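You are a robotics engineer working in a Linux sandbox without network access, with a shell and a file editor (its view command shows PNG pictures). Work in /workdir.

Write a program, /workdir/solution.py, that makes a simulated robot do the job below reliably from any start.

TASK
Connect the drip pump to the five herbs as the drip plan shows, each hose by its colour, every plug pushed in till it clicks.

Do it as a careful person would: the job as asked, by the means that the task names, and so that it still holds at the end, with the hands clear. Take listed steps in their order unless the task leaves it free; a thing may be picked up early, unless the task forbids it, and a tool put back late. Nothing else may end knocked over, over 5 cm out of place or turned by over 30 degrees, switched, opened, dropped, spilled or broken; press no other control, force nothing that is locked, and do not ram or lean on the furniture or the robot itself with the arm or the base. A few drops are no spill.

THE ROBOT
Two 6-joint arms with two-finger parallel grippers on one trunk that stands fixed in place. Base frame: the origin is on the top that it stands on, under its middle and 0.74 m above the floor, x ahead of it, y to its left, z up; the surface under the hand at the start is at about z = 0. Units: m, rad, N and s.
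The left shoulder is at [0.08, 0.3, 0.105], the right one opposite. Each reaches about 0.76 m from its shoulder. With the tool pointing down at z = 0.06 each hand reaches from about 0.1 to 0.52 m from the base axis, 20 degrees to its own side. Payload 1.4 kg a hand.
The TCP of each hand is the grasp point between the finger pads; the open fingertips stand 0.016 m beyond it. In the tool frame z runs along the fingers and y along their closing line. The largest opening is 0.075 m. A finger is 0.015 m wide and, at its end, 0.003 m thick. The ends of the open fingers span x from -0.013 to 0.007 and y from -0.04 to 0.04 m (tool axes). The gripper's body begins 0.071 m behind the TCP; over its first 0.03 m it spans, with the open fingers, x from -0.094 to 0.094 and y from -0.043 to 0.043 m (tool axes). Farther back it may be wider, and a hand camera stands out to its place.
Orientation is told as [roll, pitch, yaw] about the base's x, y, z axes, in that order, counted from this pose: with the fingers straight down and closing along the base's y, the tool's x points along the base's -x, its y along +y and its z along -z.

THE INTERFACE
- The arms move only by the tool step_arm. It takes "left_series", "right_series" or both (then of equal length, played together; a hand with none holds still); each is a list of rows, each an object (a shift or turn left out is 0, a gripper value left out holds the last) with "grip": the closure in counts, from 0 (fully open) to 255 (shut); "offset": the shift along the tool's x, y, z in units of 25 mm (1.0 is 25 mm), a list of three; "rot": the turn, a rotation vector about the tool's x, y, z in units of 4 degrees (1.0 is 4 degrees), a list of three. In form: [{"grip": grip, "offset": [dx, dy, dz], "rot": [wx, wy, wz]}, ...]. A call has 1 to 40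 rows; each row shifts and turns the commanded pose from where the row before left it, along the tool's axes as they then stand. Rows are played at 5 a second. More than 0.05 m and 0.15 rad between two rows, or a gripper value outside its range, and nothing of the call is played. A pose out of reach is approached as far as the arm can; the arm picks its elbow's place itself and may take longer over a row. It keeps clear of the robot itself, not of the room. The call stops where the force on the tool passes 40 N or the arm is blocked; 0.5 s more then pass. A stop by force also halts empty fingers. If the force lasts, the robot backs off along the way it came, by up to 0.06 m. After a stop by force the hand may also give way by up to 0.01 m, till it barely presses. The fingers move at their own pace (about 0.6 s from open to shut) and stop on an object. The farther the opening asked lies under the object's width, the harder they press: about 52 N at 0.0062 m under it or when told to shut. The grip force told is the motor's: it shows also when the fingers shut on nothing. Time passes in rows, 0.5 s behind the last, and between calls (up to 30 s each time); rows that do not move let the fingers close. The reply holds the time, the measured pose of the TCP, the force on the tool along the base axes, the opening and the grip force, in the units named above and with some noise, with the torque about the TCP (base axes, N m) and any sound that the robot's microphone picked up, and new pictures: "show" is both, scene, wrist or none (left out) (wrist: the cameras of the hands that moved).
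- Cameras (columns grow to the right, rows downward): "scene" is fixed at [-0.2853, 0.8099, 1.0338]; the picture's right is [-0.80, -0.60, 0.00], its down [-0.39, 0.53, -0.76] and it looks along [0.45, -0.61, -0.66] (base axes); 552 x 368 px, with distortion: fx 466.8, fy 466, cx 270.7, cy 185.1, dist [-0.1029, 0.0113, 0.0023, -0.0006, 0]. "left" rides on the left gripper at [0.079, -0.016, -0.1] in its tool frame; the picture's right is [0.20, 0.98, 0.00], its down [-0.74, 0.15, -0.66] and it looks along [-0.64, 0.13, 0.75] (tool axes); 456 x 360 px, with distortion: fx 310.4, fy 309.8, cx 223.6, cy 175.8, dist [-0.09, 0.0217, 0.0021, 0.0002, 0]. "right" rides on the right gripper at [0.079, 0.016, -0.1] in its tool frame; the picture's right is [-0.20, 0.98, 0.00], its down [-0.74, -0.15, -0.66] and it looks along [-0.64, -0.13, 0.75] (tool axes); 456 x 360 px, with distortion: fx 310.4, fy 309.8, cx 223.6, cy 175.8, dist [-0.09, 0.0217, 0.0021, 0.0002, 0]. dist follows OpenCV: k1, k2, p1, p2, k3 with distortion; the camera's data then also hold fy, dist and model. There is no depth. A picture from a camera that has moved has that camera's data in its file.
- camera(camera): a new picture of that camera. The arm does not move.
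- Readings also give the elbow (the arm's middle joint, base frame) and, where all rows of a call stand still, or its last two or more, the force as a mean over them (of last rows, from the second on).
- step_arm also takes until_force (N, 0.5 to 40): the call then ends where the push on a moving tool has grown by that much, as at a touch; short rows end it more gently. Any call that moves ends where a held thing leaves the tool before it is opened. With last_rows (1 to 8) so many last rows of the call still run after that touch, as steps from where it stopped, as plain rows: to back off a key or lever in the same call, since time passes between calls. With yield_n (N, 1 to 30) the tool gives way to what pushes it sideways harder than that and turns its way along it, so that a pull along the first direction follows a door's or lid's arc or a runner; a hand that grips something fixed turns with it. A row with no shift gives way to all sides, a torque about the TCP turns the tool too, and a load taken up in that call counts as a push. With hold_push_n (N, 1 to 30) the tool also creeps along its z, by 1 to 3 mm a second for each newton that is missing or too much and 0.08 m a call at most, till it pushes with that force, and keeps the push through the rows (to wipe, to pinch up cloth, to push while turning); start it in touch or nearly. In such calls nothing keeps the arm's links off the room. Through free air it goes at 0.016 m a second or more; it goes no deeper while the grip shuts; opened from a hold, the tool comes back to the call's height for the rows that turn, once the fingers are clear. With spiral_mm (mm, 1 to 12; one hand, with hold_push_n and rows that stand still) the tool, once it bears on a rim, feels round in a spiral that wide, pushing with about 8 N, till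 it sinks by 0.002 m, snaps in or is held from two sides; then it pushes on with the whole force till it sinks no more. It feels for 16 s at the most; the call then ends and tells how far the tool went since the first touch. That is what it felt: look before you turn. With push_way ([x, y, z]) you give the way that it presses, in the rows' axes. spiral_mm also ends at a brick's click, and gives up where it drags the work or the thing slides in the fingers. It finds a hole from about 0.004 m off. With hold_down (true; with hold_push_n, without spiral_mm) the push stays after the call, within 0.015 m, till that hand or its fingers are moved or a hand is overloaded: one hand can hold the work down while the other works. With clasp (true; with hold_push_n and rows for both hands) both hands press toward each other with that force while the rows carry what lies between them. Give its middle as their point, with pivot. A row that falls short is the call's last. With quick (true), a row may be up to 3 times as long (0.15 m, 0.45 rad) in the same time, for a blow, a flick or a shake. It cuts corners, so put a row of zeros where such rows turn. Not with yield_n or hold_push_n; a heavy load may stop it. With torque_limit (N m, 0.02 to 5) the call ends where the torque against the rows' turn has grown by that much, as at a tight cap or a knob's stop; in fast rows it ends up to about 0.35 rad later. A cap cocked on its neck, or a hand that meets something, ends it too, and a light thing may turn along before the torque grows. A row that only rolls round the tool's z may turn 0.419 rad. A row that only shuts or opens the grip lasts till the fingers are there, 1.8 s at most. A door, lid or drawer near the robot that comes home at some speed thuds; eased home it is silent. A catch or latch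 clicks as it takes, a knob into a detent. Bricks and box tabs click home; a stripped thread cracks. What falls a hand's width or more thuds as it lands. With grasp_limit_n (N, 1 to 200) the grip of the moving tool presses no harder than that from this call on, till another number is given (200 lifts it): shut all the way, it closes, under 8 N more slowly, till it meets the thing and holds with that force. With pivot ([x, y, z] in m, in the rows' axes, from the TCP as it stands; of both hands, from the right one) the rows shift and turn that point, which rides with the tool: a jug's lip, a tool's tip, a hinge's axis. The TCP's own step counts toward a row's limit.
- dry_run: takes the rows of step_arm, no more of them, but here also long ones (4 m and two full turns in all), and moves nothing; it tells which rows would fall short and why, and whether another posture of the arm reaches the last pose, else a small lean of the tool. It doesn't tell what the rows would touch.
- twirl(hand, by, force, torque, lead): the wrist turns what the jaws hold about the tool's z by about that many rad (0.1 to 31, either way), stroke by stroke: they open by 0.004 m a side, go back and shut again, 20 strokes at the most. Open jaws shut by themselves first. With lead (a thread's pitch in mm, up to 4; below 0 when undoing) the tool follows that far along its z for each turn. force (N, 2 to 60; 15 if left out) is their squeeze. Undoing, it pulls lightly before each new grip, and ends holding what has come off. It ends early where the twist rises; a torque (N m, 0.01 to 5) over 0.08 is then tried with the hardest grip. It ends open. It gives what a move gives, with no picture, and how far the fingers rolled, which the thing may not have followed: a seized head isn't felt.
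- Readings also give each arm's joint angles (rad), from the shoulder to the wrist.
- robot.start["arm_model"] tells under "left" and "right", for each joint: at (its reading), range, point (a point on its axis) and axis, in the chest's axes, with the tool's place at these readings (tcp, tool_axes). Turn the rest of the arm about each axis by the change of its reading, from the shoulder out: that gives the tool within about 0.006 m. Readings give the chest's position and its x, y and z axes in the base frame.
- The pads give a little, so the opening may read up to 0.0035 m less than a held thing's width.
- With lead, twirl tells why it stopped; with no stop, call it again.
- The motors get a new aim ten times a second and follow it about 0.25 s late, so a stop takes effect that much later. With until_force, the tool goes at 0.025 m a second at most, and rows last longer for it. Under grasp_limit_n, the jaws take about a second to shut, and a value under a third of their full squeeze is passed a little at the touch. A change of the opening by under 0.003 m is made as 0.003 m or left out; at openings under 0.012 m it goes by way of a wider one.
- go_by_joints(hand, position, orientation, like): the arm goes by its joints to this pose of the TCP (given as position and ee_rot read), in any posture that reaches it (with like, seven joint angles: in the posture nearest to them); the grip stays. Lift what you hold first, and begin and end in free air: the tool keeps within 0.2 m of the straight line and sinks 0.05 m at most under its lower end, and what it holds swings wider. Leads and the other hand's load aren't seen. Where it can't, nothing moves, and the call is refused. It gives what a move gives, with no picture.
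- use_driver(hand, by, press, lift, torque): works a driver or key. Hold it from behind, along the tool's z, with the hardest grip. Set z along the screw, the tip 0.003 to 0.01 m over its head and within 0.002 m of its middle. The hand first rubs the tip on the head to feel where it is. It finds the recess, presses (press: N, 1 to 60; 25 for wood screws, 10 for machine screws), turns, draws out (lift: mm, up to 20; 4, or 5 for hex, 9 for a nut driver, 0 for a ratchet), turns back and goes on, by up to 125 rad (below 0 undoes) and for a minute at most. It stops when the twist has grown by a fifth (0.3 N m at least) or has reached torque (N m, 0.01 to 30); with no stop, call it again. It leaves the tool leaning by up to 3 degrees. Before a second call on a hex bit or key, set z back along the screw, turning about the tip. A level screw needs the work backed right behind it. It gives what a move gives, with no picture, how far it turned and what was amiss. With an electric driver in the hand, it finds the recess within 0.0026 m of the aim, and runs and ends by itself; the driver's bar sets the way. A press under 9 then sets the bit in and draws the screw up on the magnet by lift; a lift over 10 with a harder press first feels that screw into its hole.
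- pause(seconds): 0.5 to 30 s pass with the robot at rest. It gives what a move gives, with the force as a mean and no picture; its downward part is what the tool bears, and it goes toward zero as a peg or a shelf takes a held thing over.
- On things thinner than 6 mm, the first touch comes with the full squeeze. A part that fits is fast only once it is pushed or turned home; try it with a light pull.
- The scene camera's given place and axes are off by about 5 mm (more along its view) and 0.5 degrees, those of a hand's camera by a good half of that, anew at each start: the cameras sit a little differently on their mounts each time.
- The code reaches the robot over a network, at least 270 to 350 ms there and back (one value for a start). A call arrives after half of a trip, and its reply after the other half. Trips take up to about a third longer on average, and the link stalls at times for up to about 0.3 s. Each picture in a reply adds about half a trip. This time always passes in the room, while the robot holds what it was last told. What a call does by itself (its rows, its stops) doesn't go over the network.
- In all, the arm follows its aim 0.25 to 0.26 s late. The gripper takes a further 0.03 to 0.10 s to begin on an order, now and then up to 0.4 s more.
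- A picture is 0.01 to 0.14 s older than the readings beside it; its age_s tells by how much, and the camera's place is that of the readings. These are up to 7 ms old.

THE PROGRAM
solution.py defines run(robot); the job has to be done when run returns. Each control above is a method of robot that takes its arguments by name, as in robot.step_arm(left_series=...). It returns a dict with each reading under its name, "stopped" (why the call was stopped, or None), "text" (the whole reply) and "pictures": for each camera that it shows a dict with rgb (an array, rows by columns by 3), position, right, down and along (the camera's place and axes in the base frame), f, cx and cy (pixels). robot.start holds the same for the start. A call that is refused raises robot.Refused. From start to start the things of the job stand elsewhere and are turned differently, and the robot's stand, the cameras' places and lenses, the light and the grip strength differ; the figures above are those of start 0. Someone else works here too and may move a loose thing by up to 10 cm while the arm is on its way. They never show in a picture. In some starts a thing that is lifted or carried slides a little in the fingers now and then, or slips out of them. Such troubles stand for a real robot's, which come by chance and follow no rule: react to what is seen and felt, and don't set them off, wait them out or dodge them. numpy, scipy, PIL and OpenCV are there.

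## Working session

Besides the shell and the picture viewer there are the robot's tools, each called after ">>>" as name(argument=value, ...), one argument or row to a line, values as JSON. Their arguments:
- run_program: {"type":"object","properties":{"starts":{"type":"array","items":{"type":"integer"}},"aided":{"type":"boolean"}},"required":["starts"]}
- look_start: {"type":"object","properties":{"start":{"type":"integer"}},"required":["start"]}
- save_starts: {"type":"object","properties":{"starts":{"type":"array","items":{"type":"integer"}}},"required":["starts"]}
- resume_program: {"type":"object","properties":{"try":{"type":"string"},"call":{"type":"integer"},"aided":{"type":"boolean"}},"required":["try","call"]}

Start 0 reads:
time: 0.0
left_position: [0.3992, 0.2963, 0.1505]
left_ee_rot: [-0.007, -0.007, 0.007]
left_ft_force: [0.9, 0.4, 0.6]
left_ft_torque: [-0.01, 0.03, 0.0]
left_finger_gap: 0.075
left_grasp_force: 0.1
left_joint angles: [0.005, 0.445, 0.0, 1.176, 1.513, 1.564, 0.012]
left_elbow: [0.1938, 0.299, 0.343]
right_position: [0.409, -0.212, 0.146]
right_ee_rot: [0.003, -0.138, 0.031]
right_ft_force: [-5.3, 14.2, 9.4]
right_ft_torque: [-1.4, -1.12, 0.6]
right_finger_gap: 0.0742
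right_grasp_force: 0.0
right_joint angles: [0.234, 0.394, 0.0, 1.253, 1.36, 1.595, 0.201]
right_elbow: [0.1778, -0.2721, 0.3487]
chest position: [0.0001, -0.0002, 0.1051]
chest axes: [[1.0, 0.0, 0.0002], [0.0, 1.0, -0.0002], [-0.0002, 0.0002, 1.0]]
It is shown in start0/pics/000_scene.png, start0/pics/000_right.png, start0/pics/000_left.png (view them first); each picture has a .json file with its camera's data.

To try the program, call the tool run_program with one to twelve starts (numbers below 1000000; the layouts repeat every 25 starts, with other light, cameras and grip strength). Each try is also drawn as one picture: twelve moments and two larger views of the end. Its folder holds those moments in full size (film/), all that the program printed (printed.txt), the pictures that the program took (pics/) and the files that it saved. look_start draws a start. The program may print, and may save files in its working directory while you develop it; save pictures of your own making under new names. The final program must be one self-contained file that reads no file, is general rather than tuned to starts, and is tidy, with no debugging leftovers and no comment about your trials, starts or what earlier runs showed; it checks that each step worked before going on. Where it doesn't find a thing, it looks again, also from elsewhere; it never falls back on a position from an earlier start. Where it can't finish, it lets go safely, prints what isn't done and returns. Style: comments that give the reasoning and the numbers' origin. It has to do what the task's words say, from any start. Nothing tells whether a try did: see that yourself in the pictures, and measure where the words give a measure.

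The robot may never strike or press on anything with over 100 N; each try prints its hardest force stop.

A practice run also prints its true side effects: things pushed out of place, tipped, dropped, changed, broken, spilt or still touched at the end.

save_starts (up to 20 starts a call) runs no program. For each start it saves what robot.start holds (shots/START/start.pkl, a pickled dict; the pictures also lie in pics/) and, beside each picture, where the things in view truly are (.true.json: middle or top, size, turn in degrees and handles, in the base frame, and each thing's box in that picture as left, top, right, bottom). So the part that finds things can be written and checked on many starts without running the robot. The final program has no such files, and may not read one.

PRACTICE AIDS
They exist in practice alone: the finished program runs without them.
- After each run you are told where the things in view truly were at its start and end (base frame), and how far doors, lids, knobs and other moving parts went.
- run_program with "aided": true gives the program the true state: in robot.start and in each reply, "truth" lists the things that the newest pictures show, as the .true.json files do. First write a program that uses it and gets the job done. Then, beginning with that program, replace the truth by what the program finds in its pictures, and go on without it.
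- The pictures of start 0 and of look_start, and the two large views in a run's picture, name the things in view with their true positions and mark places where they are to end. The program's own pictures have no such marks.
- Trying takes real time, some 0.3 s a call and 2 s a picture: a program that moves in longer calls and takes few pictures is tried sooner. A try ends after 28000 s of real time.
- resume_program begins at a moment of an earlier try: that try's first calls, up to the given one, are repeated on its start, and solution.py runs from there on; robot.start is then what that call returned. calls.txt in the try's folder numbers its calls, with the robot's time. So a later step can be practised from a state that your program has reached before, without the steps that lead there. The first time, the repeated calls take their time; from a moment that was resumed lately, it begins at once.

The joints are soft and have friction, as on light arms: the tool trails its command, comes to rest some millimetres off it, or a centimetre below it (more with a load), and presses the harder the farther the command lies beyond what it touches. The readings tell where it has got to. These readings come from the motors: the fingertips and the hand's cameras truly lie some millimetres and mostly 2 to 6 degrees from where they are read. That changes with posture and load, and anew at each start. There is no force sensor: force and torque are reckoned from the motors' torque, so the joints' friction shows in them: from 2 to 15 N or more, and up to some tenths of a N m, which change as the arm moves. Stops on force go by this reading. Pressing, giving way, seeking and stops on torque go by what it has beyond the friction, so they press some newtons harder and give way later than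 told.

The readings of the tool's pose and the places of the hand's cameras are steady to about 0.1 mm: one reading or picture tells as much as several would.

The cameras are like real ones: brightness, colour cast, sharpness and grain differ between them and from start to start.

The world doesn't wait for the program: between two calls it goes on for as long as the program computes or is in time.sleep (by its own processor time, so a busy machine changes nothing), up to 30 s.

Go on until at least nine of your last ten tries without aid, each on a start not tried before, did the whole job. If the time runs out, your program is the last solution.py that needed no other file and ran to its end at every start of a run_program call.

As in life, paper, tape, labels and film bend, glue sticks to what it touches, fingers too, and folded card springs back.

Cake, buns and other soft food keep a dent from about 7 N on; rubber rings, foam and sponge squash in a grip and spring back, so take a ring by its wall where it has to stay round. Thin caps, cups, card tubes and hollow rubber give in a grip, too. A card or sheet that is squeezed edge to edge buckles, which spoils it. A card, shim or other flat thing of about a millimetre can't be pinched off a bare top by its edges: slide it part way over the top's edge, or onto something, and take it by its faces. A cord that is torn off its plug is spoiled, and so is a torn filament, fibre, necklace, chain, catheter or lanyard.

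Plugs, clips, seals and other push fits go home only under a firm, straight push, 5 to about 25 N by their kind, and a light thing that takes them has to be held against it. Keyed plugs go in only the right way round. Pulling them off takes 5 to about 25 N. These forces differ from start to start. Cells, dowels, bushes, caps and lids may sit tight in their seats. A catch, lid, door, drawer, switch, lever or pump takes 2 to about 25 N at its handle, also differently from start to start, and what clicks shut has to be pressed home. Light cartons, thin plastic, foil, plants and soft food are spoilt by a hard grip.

```bash
cd /workdir; ls -laR . | head -50; cat start0/pics/*.json; nproc; free -g; python3 -c "import cv2, scipy, numpy; print(cv2.__version__, scipy.__version__, numpy.__version__)"
```

```text
.:
total 16
drwxr-xr-x  4 agent agent 4096 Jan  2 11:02 .
drwxr-xr-x 22 root  root  4096 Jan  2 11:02 ..
drwxr-xr-x  2 agent agent 4096 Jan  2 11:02 pics
drwxr-xr-x  3 agent agent 4096 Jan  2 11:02 start0

./pics:
total 8
drwxr-xr-x 2 agent agent 4096 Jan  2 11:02 .
drwxr-xr-x 4 agent agent 4096 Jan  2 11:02 ..

./start0:
total 12
drwxr-xr-x 3 agent agent 4096 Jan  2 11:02 .
drwxr-xr-x 4 agent agent 4096 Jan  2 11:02 ..
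drwxr-xr-x 2 agent agent 4096 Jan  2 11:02 pics

./start0/pics:
total 768
drwxr-xr-x 2 agent agent   4096 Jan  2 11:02 .
drwxr-xr-x 3 agent agent   4096 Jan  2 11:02 ..
-rw-r--r-- 1 agent agent    273 Jan  1  1970 000_left.json
-rw-r--r-- 1 agent agent 230090 Jan  1  1970 000_left.png
-rw-r--r-- 1 agent agent    274 Jan  1  1970 000_right.json
-rw-r--r-- 1 agent agent 200479 Jan  1  1970 000_right.png
-rw-r--r-- 1 agent agent    278 Jan  1  1970 000_scene.json
-rw-r--r-- 1 agent agent 329741 Jan  1  1970 000_scene.png
{"position": [0.3193, 0.2784, 0.2508], "right": [-0.2101, 0.9776, -0.0071], "down": [0.7322, 0.1622, 0.6615], "along": [0.6479, 0.1338, -0.75], "f": 310.4, "cx": 223.6, "cy": 175.8, "fy": 309.8, "dist": [-0.09, 0.0217, 0.0021, 0.0002, 0], "model": "radial", "age_s": 0.033}{"position": [0.3165, -0.1984, 0.2335], "right": [0.1682, 0.9852, 0.032], "down": [0.6457, -0.1347, 0.7516], "along": [0.7448, -0.1057, -0.659], "f": 310.4, "cx": 223.6, "cy": 175.8, "fy": 309.8, "dist": [-0.09, 0.0217, 0.0021, 0.0002, 0], "model": "radial", "age_s": 0.038}{"position": [-0.2853, 0.8099, 1.0338], "right": [-0.8032, -0.5958, 0.0], "down": [-0.3902, 0.5261, -0.7556], "along": [0.4502, -0.6069, -0.655], "f": 466.8, "cx": 270.7, "cy": 185.1, "fy": 466.0, "dist": [-0.1029, 0.0113, 0.0023, -0.0006, 0], "model": "radial", "age_s": 0.093}2
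               total        used        free      shared  buff/cache   available
Mem:               3           0           3           0           0           3
Swap:              0           0           0
4.12.0 1.16.1 2.3.5
```

View /workdir/start0/pics/000_scene.png

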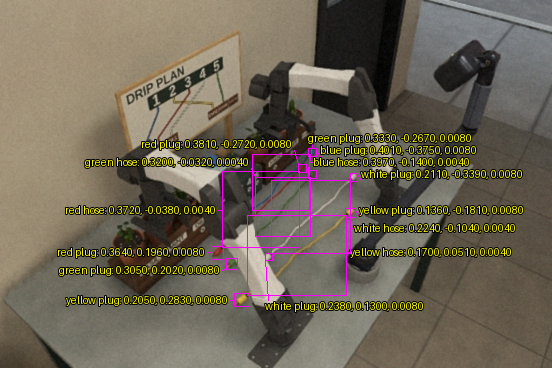

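View /workdir/start0/pics/000_right.png

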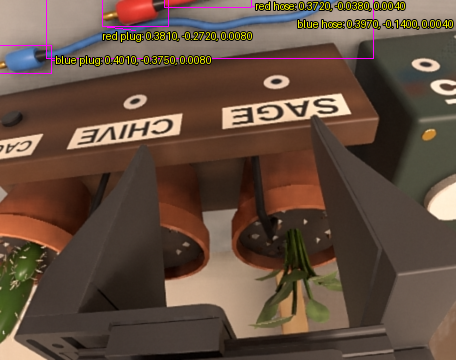

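View /workdir/start0/pics/000_left.png

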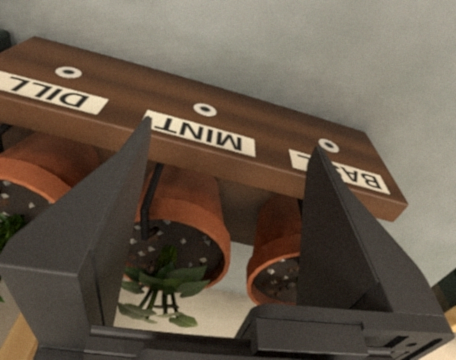

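>>> save_starts(
  starts=[0,1,2,3,4,5,6,7,8,9,10,11],
)

```text
shots/0: start.pkl, pics/000_scene.true.json, pics/000_right.true.json, pics/000_left.true.json
shots/1: start.pkl, pics/000_scene.true.json, pics/000_right.true.json, pics/000_left.true.json
shots/2: start.pkl, pics/000_scene.true.json, pics/000_right.true.json, pics/000_left.true.json
shots/3: start.pkl, pics/000_scene.true.json, pics/000_right.true.json, pics/000_left.true.json
shots/4: start.pkl, pics/000_scene.true.json, pics/000_right.true.json, pics/000_left.true.json
shots/5: start.pkl, pics/000_scene.true.json, pics/000_right.true.json, pics/000_left.true.json
shots/6: start.pkl, pics/000_scene.true.json, pics/000_right.true.json, pics/000_left.true.json
shots/7: start.pkl, pics/000_scene.true.json, pics/000_right.true.json, pics/000_left.true.json
shots/8: start.pkl, pics/000_scene.true.json, pics/000_right.true.json, pics/000_left.true.json
shots/9: start.pkl, pics/000_scene.true.json, pics/000_right.true.json, pics/000_left.true.json
shots/10: start.pkl, pics/000_scene.true.json, pics/000_right.true.json, pics/000_left.true.json
shots/11: start.pkl, pics/000_scene.true.json, pics/000_right.true.json, pics/000_left.true.json
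```

>>> look_start(
  start=1,
)

```text
time: 0.0
left_position: [0.3993, 0.2961, 0.147]
left_ee_rot: [-0.009, -0.007, 0.01]
left_ft_force: [-1.9, -0.5, -1.5]
left_ft_torque: [0.0, -0.01, -0.02]
left_finger_gap: 0.075
left_grasp_force: 0.0
left_joint angles: [0.005, 0.443, 0.0, 1.19, 1.499, 1.562, 0.016]
left_elbow: [0.193, 0.2991, 0.343]
right_position: [0.4121, -0.2151, 0.1425]
right_ee_rot: [-0.01, -0.141, 0.031]
right_ft_force: [-3.6, 10.4, 7.6]
right_ft_torque: [-1.17, -0.92, 0.46]
right_finger_gap: 0.0746
right_grasp_force: 0.0
right_joint angles: [0.23, 0.401, 0.0, 1.257, 1.349, 1.609, 0.197]
right_elbow: [0.1799, -0.2719, 0.348]
chest position: [-0.0001, -0.0, 0.105]
chest axes: [[1.0, 0.0, 0.0002], [0.0, 1.0, -0.0001], [-0.0002, 0.0001, 1.0]]
pictures: runs/002_start1/pics/000_scene.png, runs/002_start1/pics/000_right.png, runs/002_start1/pics/000_left.png
```

```bash
cd /workdir; ls -R shots/0 runs; cat shots/0/pics/*.true.json; python3 -c "
import pickle
d=pickle.load(open('shots/0/start.pkl','rb'))
for k,v in d.items():
    if k=='pictures':
        for c,p in v.items(): print(c,{a:(b if a!='rgb' else b.shape) for a,b in p.items()})
    else: print(k,v)
"
```

```text
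runs:
002_start1

runs/002_start1:
pics

runs/002_start1/pics:
000_left.json
000_left.png
000_right.json
000_right.png
000_scene.json
000_scene.png

shots/0:
pics
start.pkl

shots/0/pics:
000_left.json
000_left.png
000_left.true.json
000_right.json
000_right.png
000_right.true.json
000_scene.json
000_scene.png
000_scene.true.json
{"time_s": 0.0, "things": [{"name": "blue hose", "centre": [0.397, -0.14, 0.004], "corners": [[0.401, -0.353, 0.008], [0.393, 0.073, 0.008], [0.393, 0.073, 0.008], [0.401, -0.353, 0.008]], "top_z": 0.008}, {"name": "blue plug", "centre": [0.401, -0.375, 0.008], "size": [0.016, 0.016, 0.047], "yaw": 39.0, "tilt": 90, "foot_top_z": [0.0, 0.016]}, {"name": "yellow hose", "centre": [0.17, 0.051, 0.004], "corners": [[0.201, 0.262, 0.008], [0.201, 0.262, 0.008], [0.139, -0.16, 0.008], [0.139, -0.16, 0.008]], "top_z": 0.008}, {"name": "yellow plug", "centre": [0.205, 0.283, 0.008], "size": [0.016, 0.016, 0.047], "yaw": 23.0, "tilt": 90, "foot_top_z": [0.0, 0.016]}, {"name": "yellow plug", "centre": [0.136, -0.181, 0.008], "size": [0.016, 0.016, 0.047], "yaw": 41.0, "tilt": 90, "foot_top_z": [0.0, 0.016]}, {"name": "red hose", "centre": [0.372, -0.038, 0.004], "corners": [[0.381, -0.251, 0.008], [0.365, 0.175, 0.008], [0.365, 0.175, 0.008], [0.381, -0.251, 0.008]], "top_z": 0.008}, {"name": "red plug", "centre": [0.364, 0.196, 0.008], "size": [0.016, 0.016, 0.047], "yaw": 111.0, "tilt": 90, "foot_top_z": [0.0, 0.016]}, {"name": "red plug", "centre": [0.381, -0.272, 0.008], "size": [0.016, 0.016, 0.047], "yaw": 20.0, "tilt": 90, "foot_top_z": [0.0, 0.016]}, {"name": "white hose", "centre": [0.224, -0.104, 0.004], "corners": [[0.236, 0.108, 0.008], [0.236, 0.108, 0.008], [0.212, -0.317, 0.008], [0.212, -0.317, 0.008]], "top_z": 0.008}, {"name": "white plug",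 "centre": [0.238, 0.13, 0.008], "size": [0.016, 0.016, 0.047], "yaw": 12.0, "tilt": 90, "foot_top_z": [0.0, 0.016]}, {"name": "white plug", "centre": [0.211, -0.339, 0.008], "size": [0.016, 0.016, 0.047], "yaw": 6.0, "tilt": 90, "foot_top_z": [0.0, 0.016]}, {"name": "green hose", "centre": [0.32, -0.032, 0.004], "corners": [[0.331, -0.245, 0.008], [0.307, 0.18, 0.008], [0.307, 0.18, 0.008], [0.331, -0.245, 0.008]], "top_z": 0.008}, {"name": "green plug", "centre": [0.305, 0.202, 0.008], "size": [0.016, 0.016, 0.047], "yaw": 11.0, "tilt": 90, "foot_top_z": [0.0, 0.016]}, {"name": "green plug", "centre": [0.333, -0.267, 0.008], "size": [0.016, 0.016, 0.047], "yaw": 15.0, "tilt": 90, "foot_top_z": [0.0, 0.016]}]}{"time_s": 0.0, "things": [{"name": "blue hose", "centre": [0.397, -0.14, 0.004], "corners": [[0.401, -0.353, 0.008], [0.393, 0.073, 0.008], [0.393, 0.073, 0.008], [0.401, -0.353, 0.008]], "top_z": 0.008, "box": [46, -12, 373, 58]}, {"name": "blue plug", "centre": [0.401, -0.375, 0.008], "size": [0.016, 0.016, 0.047], "yaw": 39.0, "tilt": 90, "foot_top_z": [0.0, 0.016], "box": [-4, 45, 51, 73]}, {"name": "yellow hose", "centre": [0.17, 0.051, 0.004], "corners": [[0.201, 0.262, 0.008], [0.201, 0.262, 0.008], [0.139, -0.16, 0.008], [0.139, -0.16, 0.008]], "top_z": 0.008}, {"name": "yellow plug", "centre": [0.205, 0.283, 0.008], "size": [0.016, 0.016, 0.047], "yaw": 23.0, "tilt": 90, "foot_top_z": [0.0, 0.016]}, {"name": "yellow plug", "centre": [0.136, -0.181, 0.008], "size": [0.016, 0.016, 0.047], "yaw": 41.0, "tilt": 90, "foot_top_z": [0.0, 0.016]}, {"name": "red hose", "centre": [0.372, -0.038, 0.004], "corners": [[0.381, -0.251, 0.008], [0.365, 0.175, 0.008], [0.365, 0.175, 0.008], [0.381, -0.251, 0.008]], "top_z": 0.008, "box": [164, -15, 251, 7]}, {"name": "red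 plug", "centre": [0.364, 0.196, 0.008], "size": [0.016, 0.016, 0.047], "yaw": 111.0, "tilt": 90, "foot_top_z": [0.0, 0.016]}, {"name": "red plug", "centre": [0.381, -0.272, 0.008], "size": [0.016, 0.016, 0.047], "yaw": 20.0, "tilt": 90, "foot_top_z": [0.0, 0.016], "box": [102, -8, 168, 26]}, {"name": "white hose", "centre": [0.224, -0.104, 0.004], "corners": [[0.236, 0.108, 0.008], [0.236, 0.108, 0.008], [0.212, -0.317, 0.008], [0.212, -0.317, 0.008]], "top_z": 0.008}, {"name": "white plug", "centre": [0.238, 0.13, 0.008], "size": [0.016, 0.016, 0.047], "yaw": 12.0, "tilt": 90, "foot_top_z": [0.0, 0.016]}, {"name": "white plug", "centre": [0.211, -0.339, 0.008], "size": [0.016, 0.016, 0.047], "yaw": 6.0, "tilt": 90, "foot_top_z": [0.0, 0.016]}, {"name": "green hose", "centre": [0.32, -0.032, 0.004], "corners": [[0.331, -0.245, 0.008], [0.307, 0.18, 0.008], [0.307, 0.18, 0.008], [0.331, -0.245, 0.008]], "top_z": 0.008}, {"name": "green plug", "centre": [0.305, 0.202, 0.008], "size": [0.016, 0.016, 0.047], "yaw": 11.0, "tilt": 90, "foot_top_z": [0.0, 0.016]}, {"name": "green plug", "centre": [0.333, -0.267, 0.008], "size": [0.016, 0.016, 0.047], "yaw": 15.0, "tilt": 90, "foot_top_z": [0.0, 0.016]}]}{"time_s": 0.0, "things": [{"name": "blue hose", "centre": [0.397, -0.14, 0.004], "corners": [[0.401, -0.353, 0.008], [0.393, 0.073, 0.008], [0.393, 0.073, 0.008], [0.401, -0.353, 0.008]], "top_z": 0.008, "box": [252, 154, 309, 210]}, {"name": "blue plug", "centre": [0.401, -0.375, 0.008], "size": [0.016, 0.016, 0.047], "yaw": 39.0, "tilt": 90, "foot_top_z": [0.0, 0.016], "box": [308, 148, 316, 156]}, {"name": "yellow hose", "centre": [0.17, 0.051, 0.004], "corners": [[0.201, 0.262, 0.008], [0.201, 0.262, 0.008], [0.139, -0.16, 0.008], [0.139, -0.16, 0.008]], "top_z": 0.008, "box":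 [247, 215, 346, 295]}, {"name": "yellow plug", "centre": [0.205, 0.283, 0.008], "size": [0.016, 0.016, 0.047], "yaw": 23.0, "tilt": 90, "foot_top_z": [0.0, 0.016], "box": [234, 293, 249, 306]}, {"name": "yellow plug", "centre": [0.136, -0.181, 0.008], "size": [0.016, 0.016, 0.047], "yaw": 41.0, "tilt": 90, "foot_top_z": [0.0, 0.016], "box": [345, 208, 355, 217]}, {"name": "red hose", "centre": [0.372, -0.038, 0.004], "corners": [[0.381, -0.251, 0.008], [0.365, 0.175, 0.008], [0.365, 0.175, 0.008], [0.381, -0.251, 0.008]], "top_z": 0.008, "box": [222, 171, 299, 247]}, {"name": "red plug", "centre": [0.364, 0.196, 0.008], "size": [0.016, 0.016, 0.047], "yaw": 111.0, "tilt": 90, "foot_top_z": [0.0, 0.016], "box": [211, 246, 223, 259]}, {"name": "red plug", "centre": [0.381, -0.272, 0.008], "size": [0.016, 0.016, 0.047], "yaw": 20.0, "tilt": 90, "foot_top_z": [0.0, 0.016], "box": [298, 164, 306, 172]}, {"name": "white hose", "centre": [0.224, -0.104, 0.004], "corners": [[0.236, 0.108, 0.008], [0.236, 0.108, 0.008], [0.212, -0.317, 0.008], [0.212, -0.317, 0.008]], "top_z": 0.008, "box": [271, 180, 350, 253]}, {"name": "white plug", "centre": [0.238, 0.13, 0.008], "size": [0.016, 0.016, 0.047], "yaw": 12.0, "tilt": 90, "foot_top_z": [0.0, 0.016], "box": [265, 253, 272, 260]}, {"name": "white plug", "centre": [0.211, -0.339, 0.008], "size": [0.016, 0.016, 0.047], "yaw": 6.0, "tilt": 90, "foot_top_z": [0.0, 0.016], "box": [350, 173, 357, 181]}, {"name": "green hose", "centre": [0.32, -0.032, 0.004], "corners": [[0.331, -0.245, 0.008], [0.307, 0.18, 0.008], [0.307, 0.18, 0.008], [0.331, -0.245, 0.008]], "top_z": 0.008, "box": [255, 177, 310, 236]}, {"name": "green plug", "centre": [0.305, 0.202, 0.008], "size": [0.016, 0.016, 0.047], "yaw": 11.0, "tilt": 90, "foot_top_z": [0.0,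 0.016], "box": [226, 258, 237, 269]}, {"name": "green plug", "centre": [0.333, -0.267, 0.008], "size": [0.016, 0.016, 0.047], "yaw": 15.0, "tilt": 90, "foot_top_z": [0.0, 0.016], "box": [308, 170, 316, 178]}]}stopped None
text time: 0.0
left_position: [0.3992, 0.2963, 0.1505]
left_ee_rot: [-0.007, -0.007, 0.007]
left_ft_force: [0.9, 0.4, 0.6]
left_ft_torque: [-0.01, 0.03, 0.0]
left_finger_gap: 0.075
left_grasp_force: 0.1
left_joint angles: [0.005, 0.445, 0.0, 1.176, 1.513, 1.564, 0.012]
left_elbow: [0.1938, 0.299, 0.343]
right_position: [0.409, -0.212, 0.146]
right_ee_rot: [0.003, -0.138, 0.031]
right_ft_force: [-5.3, 14.2, 9.4]
right_ft_torque: [-1.4, -1.12, 0.6]
right_finger_gap: 0.0742
right_grasp_force: 0.0
right_joint angles: [0.234, 0.394, 0.0, 1.253, 1.36, 1.595, 0.201]
right_elbow: [0.1778, -0.2721, 0.3487]
chest position: [0.0001, -0.0002, 0.1051]
chest axes: [[1.0, 0.0, 0.0002], [0.0, 1.0, -0.0002], [-0.0002, 0.0002, 1.0]]
time 0.0
left_position [0.3992, 0.2963, 0.1505]
left_ee_rot [-0.007, -0.007, 0.007]
left_ft_force [0.9, 0.4, 0.6]
left_ft_torque [-0.01, 0.03, 0.0]
left_finger_gap 0.075
left_grasp_force 0.1
left_joint angles [0.005, 0.445, 0.0, 1.176, 1.513, 1.564, 0.012]
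left_elbow [0.1938, 0.299, 0.343]
right_position [0.409, -0.212, 0.146]
right_ee_rot [0.003, -0.138, 0.031]
right_ft_force [-5.3, 14.2, 9.4]
right_ft_torque [-1.4, -1.12, 0.6]
right_finger_gap 0.0742
right_grasp_force 0.0
right_joint angles [0.234, 0.394, 0.0, 1.253, 1.36, 1.595, 0.201]
right_elbow [0.1778, -0.2721, 0.3487]
chest position [0.0001, -0.0002, 0.1051]
chest axes [[1.0, 0.0, 0.0002], [0.0, 1.0, -0.0002], [-0.0002, 0.0002, 1.0]]
scene {'position': array([-0.2853,  0.8099,  1.0338]), 'right': array([-0.8032, -0.5958,  0.    ]), 'down': array([-0.3902,  0.5261, -0.7556]), 'along': array([ 0.4502, -0.6069, -0.655 ]), 'f': 466.8, 'cx': 270.7, 'cy': 185.1, 'fy': 466.0, 'dist': array([-0.1029,  0.0113,  0.0023, -0.0006,  0.    ]), 'model': 'radial', 'age_s': 0.093, 'rgb': (368, 552, 3)}
right {'position': array([ 0.3165, -0.1984,  0.2335]), 'right': array([0.1682, 0.9852, 0.032 ]), 'down': array([ 0.6457, -0.1347,  0.7516]), 'along': array([ 0.7448, -0.1057, -0.659 ]), 'f': 310.4, 'cx': 223.6, 'cy': 175.8, 'fy': 309.8, 'dist': array([-0.09  ,  0.0217,  0.0021,  0.0002,  0.    ]), 'model': 'radial', 'age_s': 0.038, 'rgb': (360, 456, 3)}
left {'position': array([0.3193, 0.2784, 0.2508]), 'right': array([-0.2101,  0.9776, -0.0071]), 'down': array([0.7322, 0.1622, 0.6615]), 'along': array([ 0.6479,  0.1338, -0.75  ]), 'f': 310.4, 'cx': 223.6, 'cy': 175.8, 'fy': 309.8, 'dist': array([-0.09  ,  0.0217,  0.0021,  0.0002,  0.    ]), 'model': 'radial', 'age_s': 0.033, 'rgb': (360, 456, 3)}
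arm_model {'left': {'at': [0.00593, 0.44454, 0.0, 1.17618, 1.51337, 1.56434, 0.01257], 'range': [[-2.58309, 3.01942], [-1.53589, 2.05949], [0.0, 0.0], [0.03491, 3.05433], [-1.53589, 1.53589], [0.03491, 3.10669], [-2.05949, 2.05949]], 'point': [[0.06, 0.3, -0.0408], [0.08, 0.2998, 0.0001], [0.08, 0.2998, 0.0001], [0.1936, 0.2991, 0.2384], [0.4413, 0.2976, 0.286], [0.4813, 0.2974, 0.2123], [0.4421, 0.2975, 0.1767]], 'axis': [[-0.0002, 0.0002, -1.0], [0.006, 1.0, 0.0002], [0.0, 0.0, 0.0], [0.006, 1.0, 0.0002], [0.006, 1.0, 0.0002], [1.0, -0.006, 0.0073], [-0.0073, 0.0064, 1.0]], 'slides': [False, False, False, False, False, False, False], 'tcp': [0.399, 0.2963, 0.0454], 'tool_axes': [[-1.0, -0.0066, -0.0072], [-0.0066, 1.0, -0.0064], [0.0073, -0.0064, -1.0]]}, 'right': {'at': [0.23387, 0.39357, 0.0, 1.25315, 1.35926, 1.59523, 0.19984], 'range': [[-2.58309, 3.01942], [-1.53589, 2.05949], [0.0, 0.0], [0.03491, 3.05433], [-1.53589, 1.53589], [0.03491, 3.10669], [-2.05949, 2.05949]], 'point': [[0.06, -0.3, -0.0409], [0.0795, -0.2954, 0.0], [0.0795, -0.2954, 0.0], [0.178, -0.2719, 0.2438], [0.4201, -0.2143, 0.2849], [0.4679, -0.2029, 0.2169], [0.4346, -0.2117, 0.1767]], 'axis': [[0.0002, -0.0002, 1.0], [-0.2317, 0.9728, 0.0002], [0.0, 0.0, 0.0], [-0.2317, 0.9728, 0.0002], [-0.2317, 0.9728, 0.0002], [-0.9639, -0.2296, -0.135], [0.1369, 0.0076, -0.9906]], 'slides': [False, False, False, False, False, False, False], 'tcp': [0.409, -0.2121, 0.0409], 'tool_axes': [[-0.9901, -0.0317, -0.137], [-0.0324, 0.9995, 0.0032], [0.1369, 0.0076, -0.9906]]}}
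```

```bash
cd /workdir; mkdir -p tmp; cat > tools.py <<'EOF'
import cv2, numpy as np, pickle, json, glob
def up(img,s,interp=cv2.INTER_CUBIC): return cv2.resize(img,None,fx=s,fy=s,interpolation=interp)
def grid(ims,n):
    h=max(i.shape[0] for i in ims); w=max(i.shape[1] for i in ims)
    rows=(len(ims)+n-1)//n
    out=np.zeros((rows*h,n*w,3),np.uint8)
    for k,i in enumerate(ims):
        out[(k//n)*h:(k//n)*h+i.shape[0],(k%n)*w:(k%n)*w+i.shape[1]]=i
    return out
EOF
python3 -c "
from tools import *
im=cv2.imread('shots/0/pics/000_scene.png')
cv2.imwrite('tmp/a.png',up(im[20:368,80:440],4))
cv2.imwrite('tmp/b.png',grid([up(cv2.imread(f'shots/{i}/pics/000_scene.png')[10:368,60:460],1.5) for i in range(1,7)],3))
"
```

```text
(no output)
```

View /workdir/tmp/a.png

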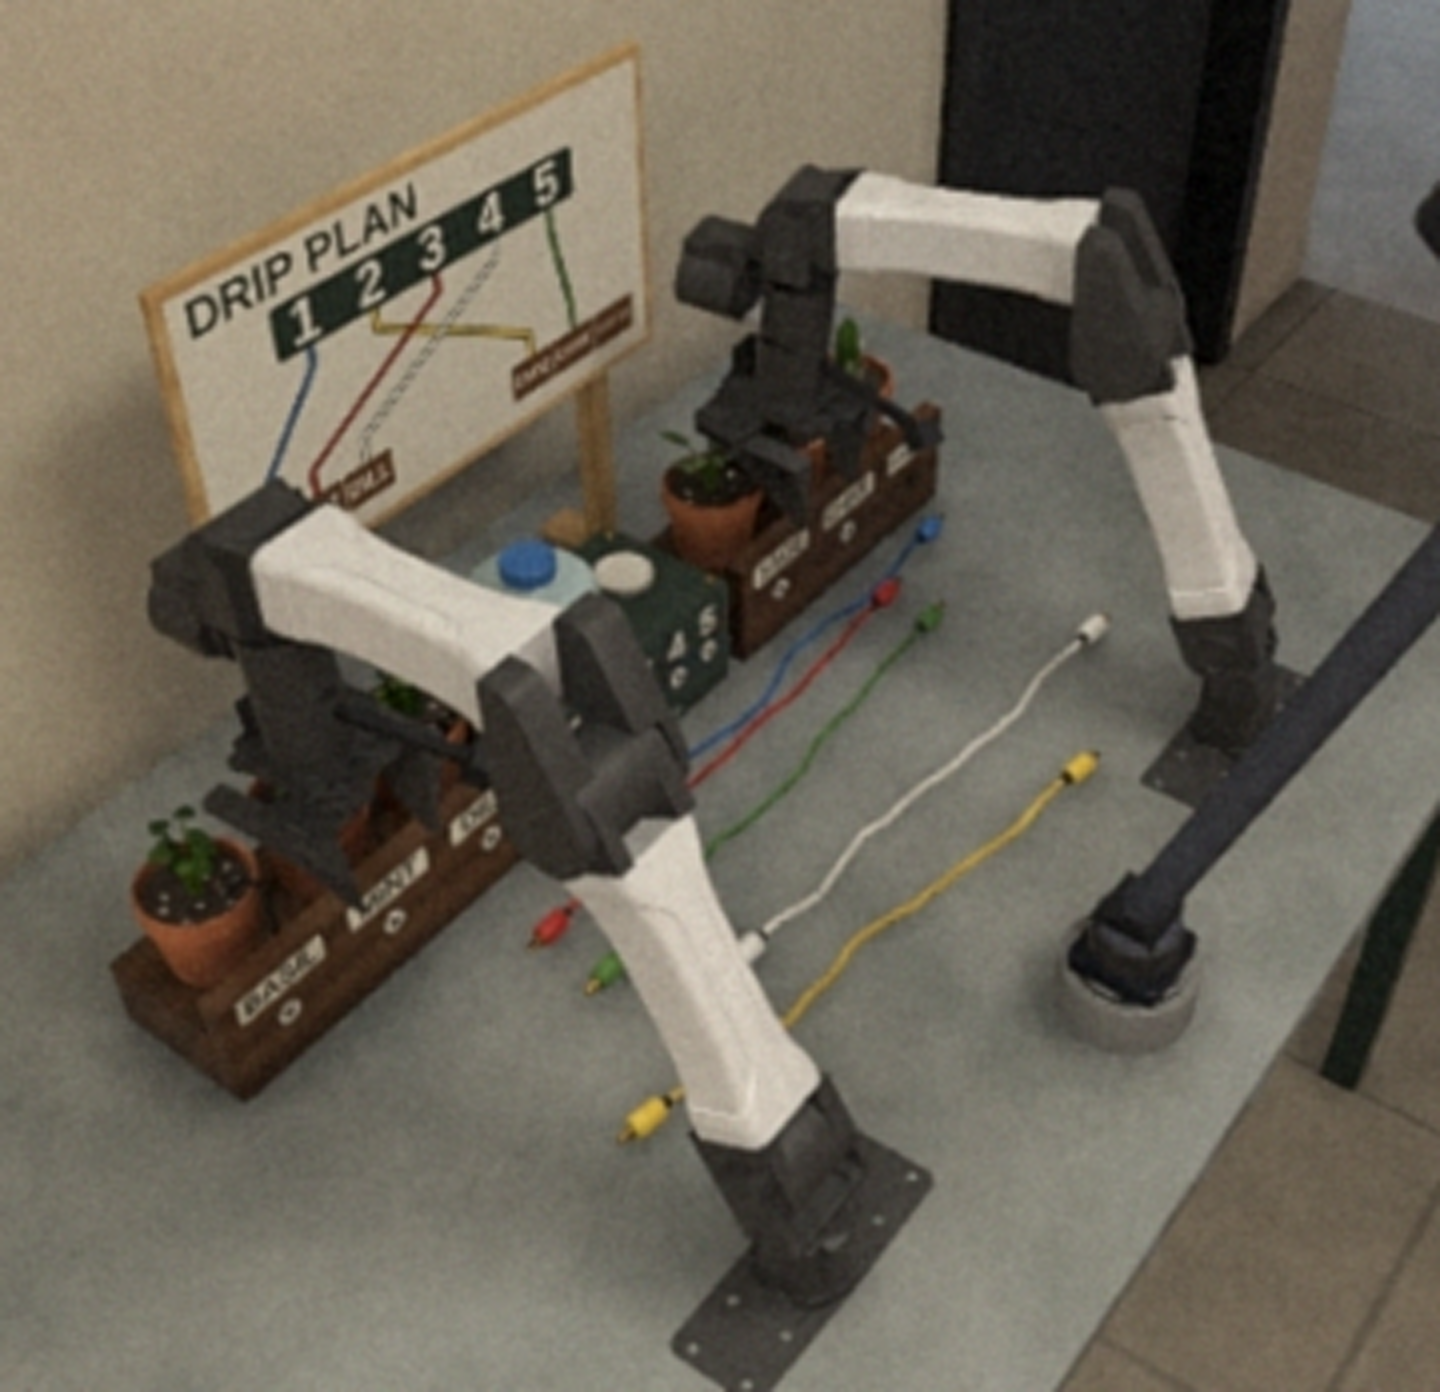

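View /workdir/tmp/b.png

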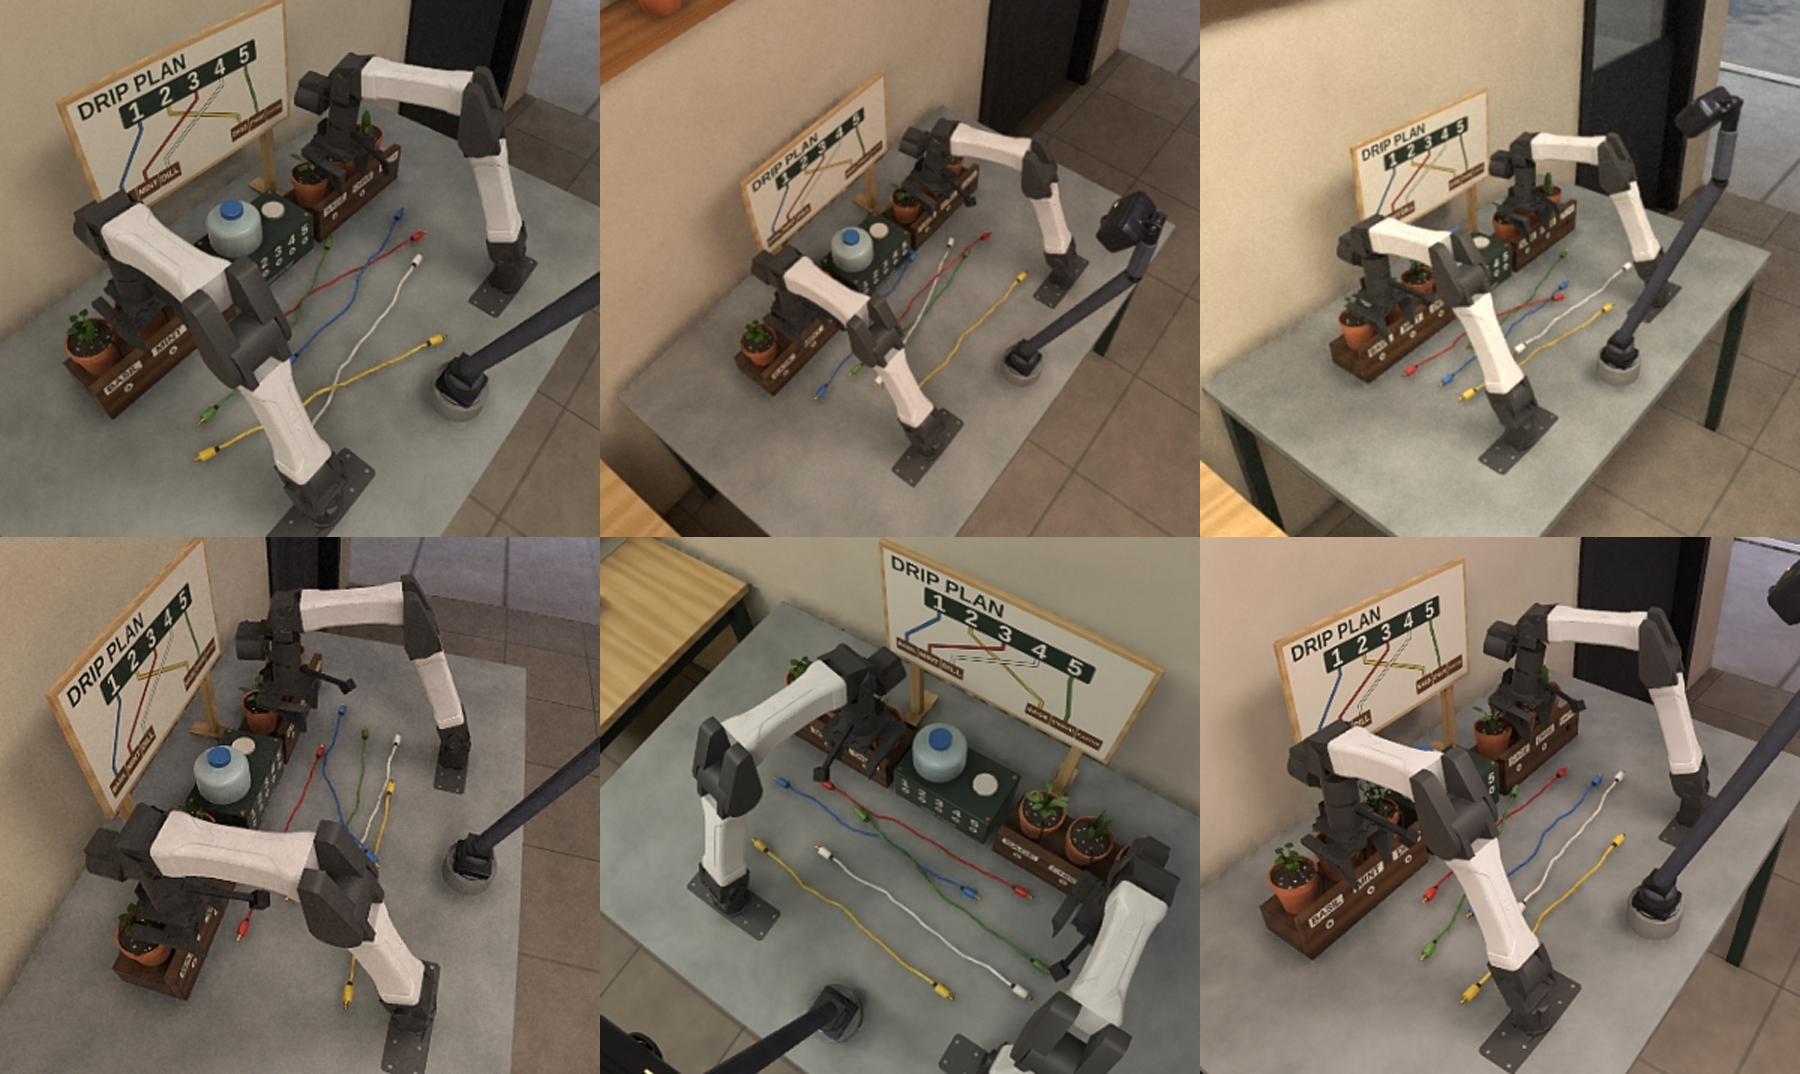

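>>> save_starts(
  starts=[12,13,14,15,16,17,18,19,20,21,22,23,24],
)

```text
shots/12: start.pkl, pics/000_scene.true.json, pics/000_right.true.json, pics/000_left.true.json
shots/13: start.pkl, pics/000_scene.true.json, pics/000_right.true.json, pics/000_left.true.json
shots/14: start.pkl, pics/000_scene.true.json, pics/000_right.true.json, pics/000_left.true.json
shots/15: start.pkl, pics/000_scene.true.json, pics/000_right.true.json, pics/000_left.true.json
shots/16: start.pkl, pics/000_scene.true.json, pics/000_right.true.json, pics/000_left.true.json
shots/17: start.pkl, pics/000_scene.true.json, pics/000_right.true.json, pics/000_left.true.json
shots/18: start.pkl, pics/000_scene.true.json, pics/000_right.true.json, pics/000_left.true.json
shots/19: start.pkl, pics/000_scene.true.json, pics/000_right.true.json, pics/000_left.true.json
shots/20: start.pkl, pics/000_scene.true.json, pics/000_right.true.json, pics/000_left.true.json
shots/21: start.pkl, pics/000_scene.true.json, pics/000_right.true.json, pics/000_left.true.json
shots/22: start.pkl, pics/000_scene.true.json, pics/000_right.true.json, pics/000_left.true.json
shots/23: start.pkl, pics/000_scene.true.json, pics/000_right.true.json, pics/000_left.true.json
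shots/24: start.pkl, pics/000_scene.true.json, pics/000_right.true.json, pics/000_left.true.json
```

```bash
cd /workdir; python3 -c "
from tools import *
cv2.imwrite('tmp/a.png',grid([cv2.imread(f'shots/{i}/pics/000_scene.png') for i in range(7,16)],3))
cv2.imwrite('tmp/b.png',grid([cv2.imread(f'shots/{i}/pics/000_scene.png') for i in range(16,25)],3))
for i in range(25):
    d=pickle.load(open(f'shots/{i}/start.pkl','rb'))
    p=d['pictures']
    print(i,d['left_position'],d['right_position'],p['scene']['position'],p['scene']['f'],p['scene']['rgb'].shape,p['left']['f'],p['left']['rgb'].shape,p['right']['f'])
"
```

```text
0 [0.3992, 0.2963, 0.1505] [0.409, -0.212, 0.146] [-0.2853  0.8099  1.0338] 466.8 (368, 552, 3) 310.4 (360, 456, 3) 310.4
1 [0.3993, 0.2961, 0.147] [0.4121, -0.2151, 0.1425] [-0.1098  0.502   0.8779] 358.2 (368, 552, 3) 310.4 (360, 456, 3) 310.4
2 [0.3997, 0.2963, 0.1468] [0.4115, -0.2127, 0.1425] [-0.2897  0.8054  1.554 ] 466.8 (368, 552, 3) 310.4 (360, 456, 3) 310.4
3 [0.399, 0.2967, 0.1243] [0.3887, -0.2189, 0.1309] [-0.5336  1.0979  1.1159] 466.8 (368, 552, 3) 310.4 (360, 456, 3) 310.4
4 [0.3992, 0.2964, 0.13] [0.3889, -0.2192, 0.1307] [0.1594 0.5743 0.8776] 343.5 (368, 552, 3) 310.4 (360, 456, 3) 310.4
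5 [0.389, 0.219, 0.1387] [0.3084, -0.2976, 0.13] [ 0.0333 -0.1631  1.06  ] 369.5 (368, 552, 3) 310.4 (360, 456, 3) 310.4
6 [0.3992, 0.2963, 0.1326] [0.4106, -0.218, 0.1424] [-0.2903  0.8441  0.9745] 466.8 (368, 552, 3) 310.4 (360, 456, 3) 310.4
7 [0.3999, 0.2963, 0.15] [0.41, -0.2177, 0.1445] [-0.1481  0.4162  0.9104] 364.2 (368, 552, 3) 310.4 (360, 456, 3) 310.4
8 [0.3997, 0.2961, 0.1279] [0.4054, -0.2196, 0.1397] [-0.2839 -0.6036  1.1756] 466.8 (368, 552, 3) 310.4 (360, 456, 3) 310.4
9 [0.3081, 0.2965, 0.1302] [0.3995, -0.2976, 0.1307] [-0.9762  1.5351  1.2581] 466.8 (368, 552, 3) 310.4 (360, 456, 3) 310.4
10 [0.399, 0.2967, 0.1505] [0.4077, -0.2356, 0.1488] [-0.0505 -0.3729  0.9273] 398.9 (368, 552, 3) 310.4 (360, 456, 3) 310.4
11 [0.3894, 0.219, 0.132] [0.3081, -0.2969, 0.1301] [-0.1855  0.5598  0.8231] 365.3 (368, 552, 3) 310.4 (360, 456, 3) 310.4
12 [0.3996, 0.2968, 0.1495] [0.4105, -0.2121, 0.1451] [-0.3763  0.8223  0.9309] 466.8 (368, 552, 3) 310.4 (360, 456, 3) 310.4
13 [0.3994, 0.2965, 0.1413] [0.4099, -0.2095, 0.1433] [-0.1554  0.56    0.8229] 395.1 (368, 552, 3) 310.4 (360, 456, 3) 310.4
14 [0.4027, 0.296, 0.1515] [0.4084, -0.2115, 0.1478] [-0.3993  1.029   1.3443] 466.8 (368, 552, 3) 310.4 (360, 456, 3) 310.4
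15 [0.3991, 0.2963, 0.1306] [0.3994, -0.2954, 0.1315] [-0.021   0.6011  1.237 ] 451.8 (368, 552, 3) 310.4 (360, 456, 3) 310.4
16 [0.4005, 0.296, 0.1499] [0.4101, -0.2077, 0.1453] [-0.4556  0.8769  1.4223] 466.8 (368, 552, 3) 310.4 (360, 456, 3) 310.4
17 [0.3994, 0.2961, 0.1325] [0.4079, -0.2127, 0.1471] [0.157  0.0869 1.131 ] 322.5 (368, 552, 3) 310.4 (360, 456, 3) 310.4
18 [0.3087, 0.2963, 0.1286] [0.3082, -0.2966, 0.1302] [-0.0063  0.18    1.0889] 348.2 (368, 552, 3) 310.4 (360, 456, 3) 310.4
19 [0.3085, 0.296, 0.131] [0.4047, -0.2955, 0.1317] [-0.1765 -0.3147  0.9031] 389.3 (368, 552, 3) 310.4 (360, 456, 3) 310.4
20 [0.3996, 0.296, 0.1469] [0.4112, -0.2143, 0.1426] [-0.327   0.636   1.1341] 466.8 (368, 552, 3) 310.4 (360, 456, 3) 310.4
21 [0.4305, 0.2917, 0.1183] [0.3972, -0.2971, 0.1321] [-0.5043  0.6665  0.848 ] 466.8 (368, 552, 3) 310.4 (360, 456, 3) 310.4
22 [0.3992, 0.2965, 0.139] [0.3999, -0.2967, 0.1307] [-0.4111 -0.8072  1.4519] 466.8 (368, 552, 3) 310.4 (360, 456, 3) 310.4
23 [0.3987, 0.2958, 0.1329] [0.4095, -0.2075, 0.1458] [-0.0373 -0.4252  0.9717] 365.3 (368, 552, 3) 310.4 (360, 456, 3) 310.4
24 [0.4079, 0.2965, 0.1517] [0.406, -0.2118, 0.1492] [-0.1805  0.5659  0.7738] 381.3 (368, 552, 3) 310.4 (360, 456, 3) 310.4
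```

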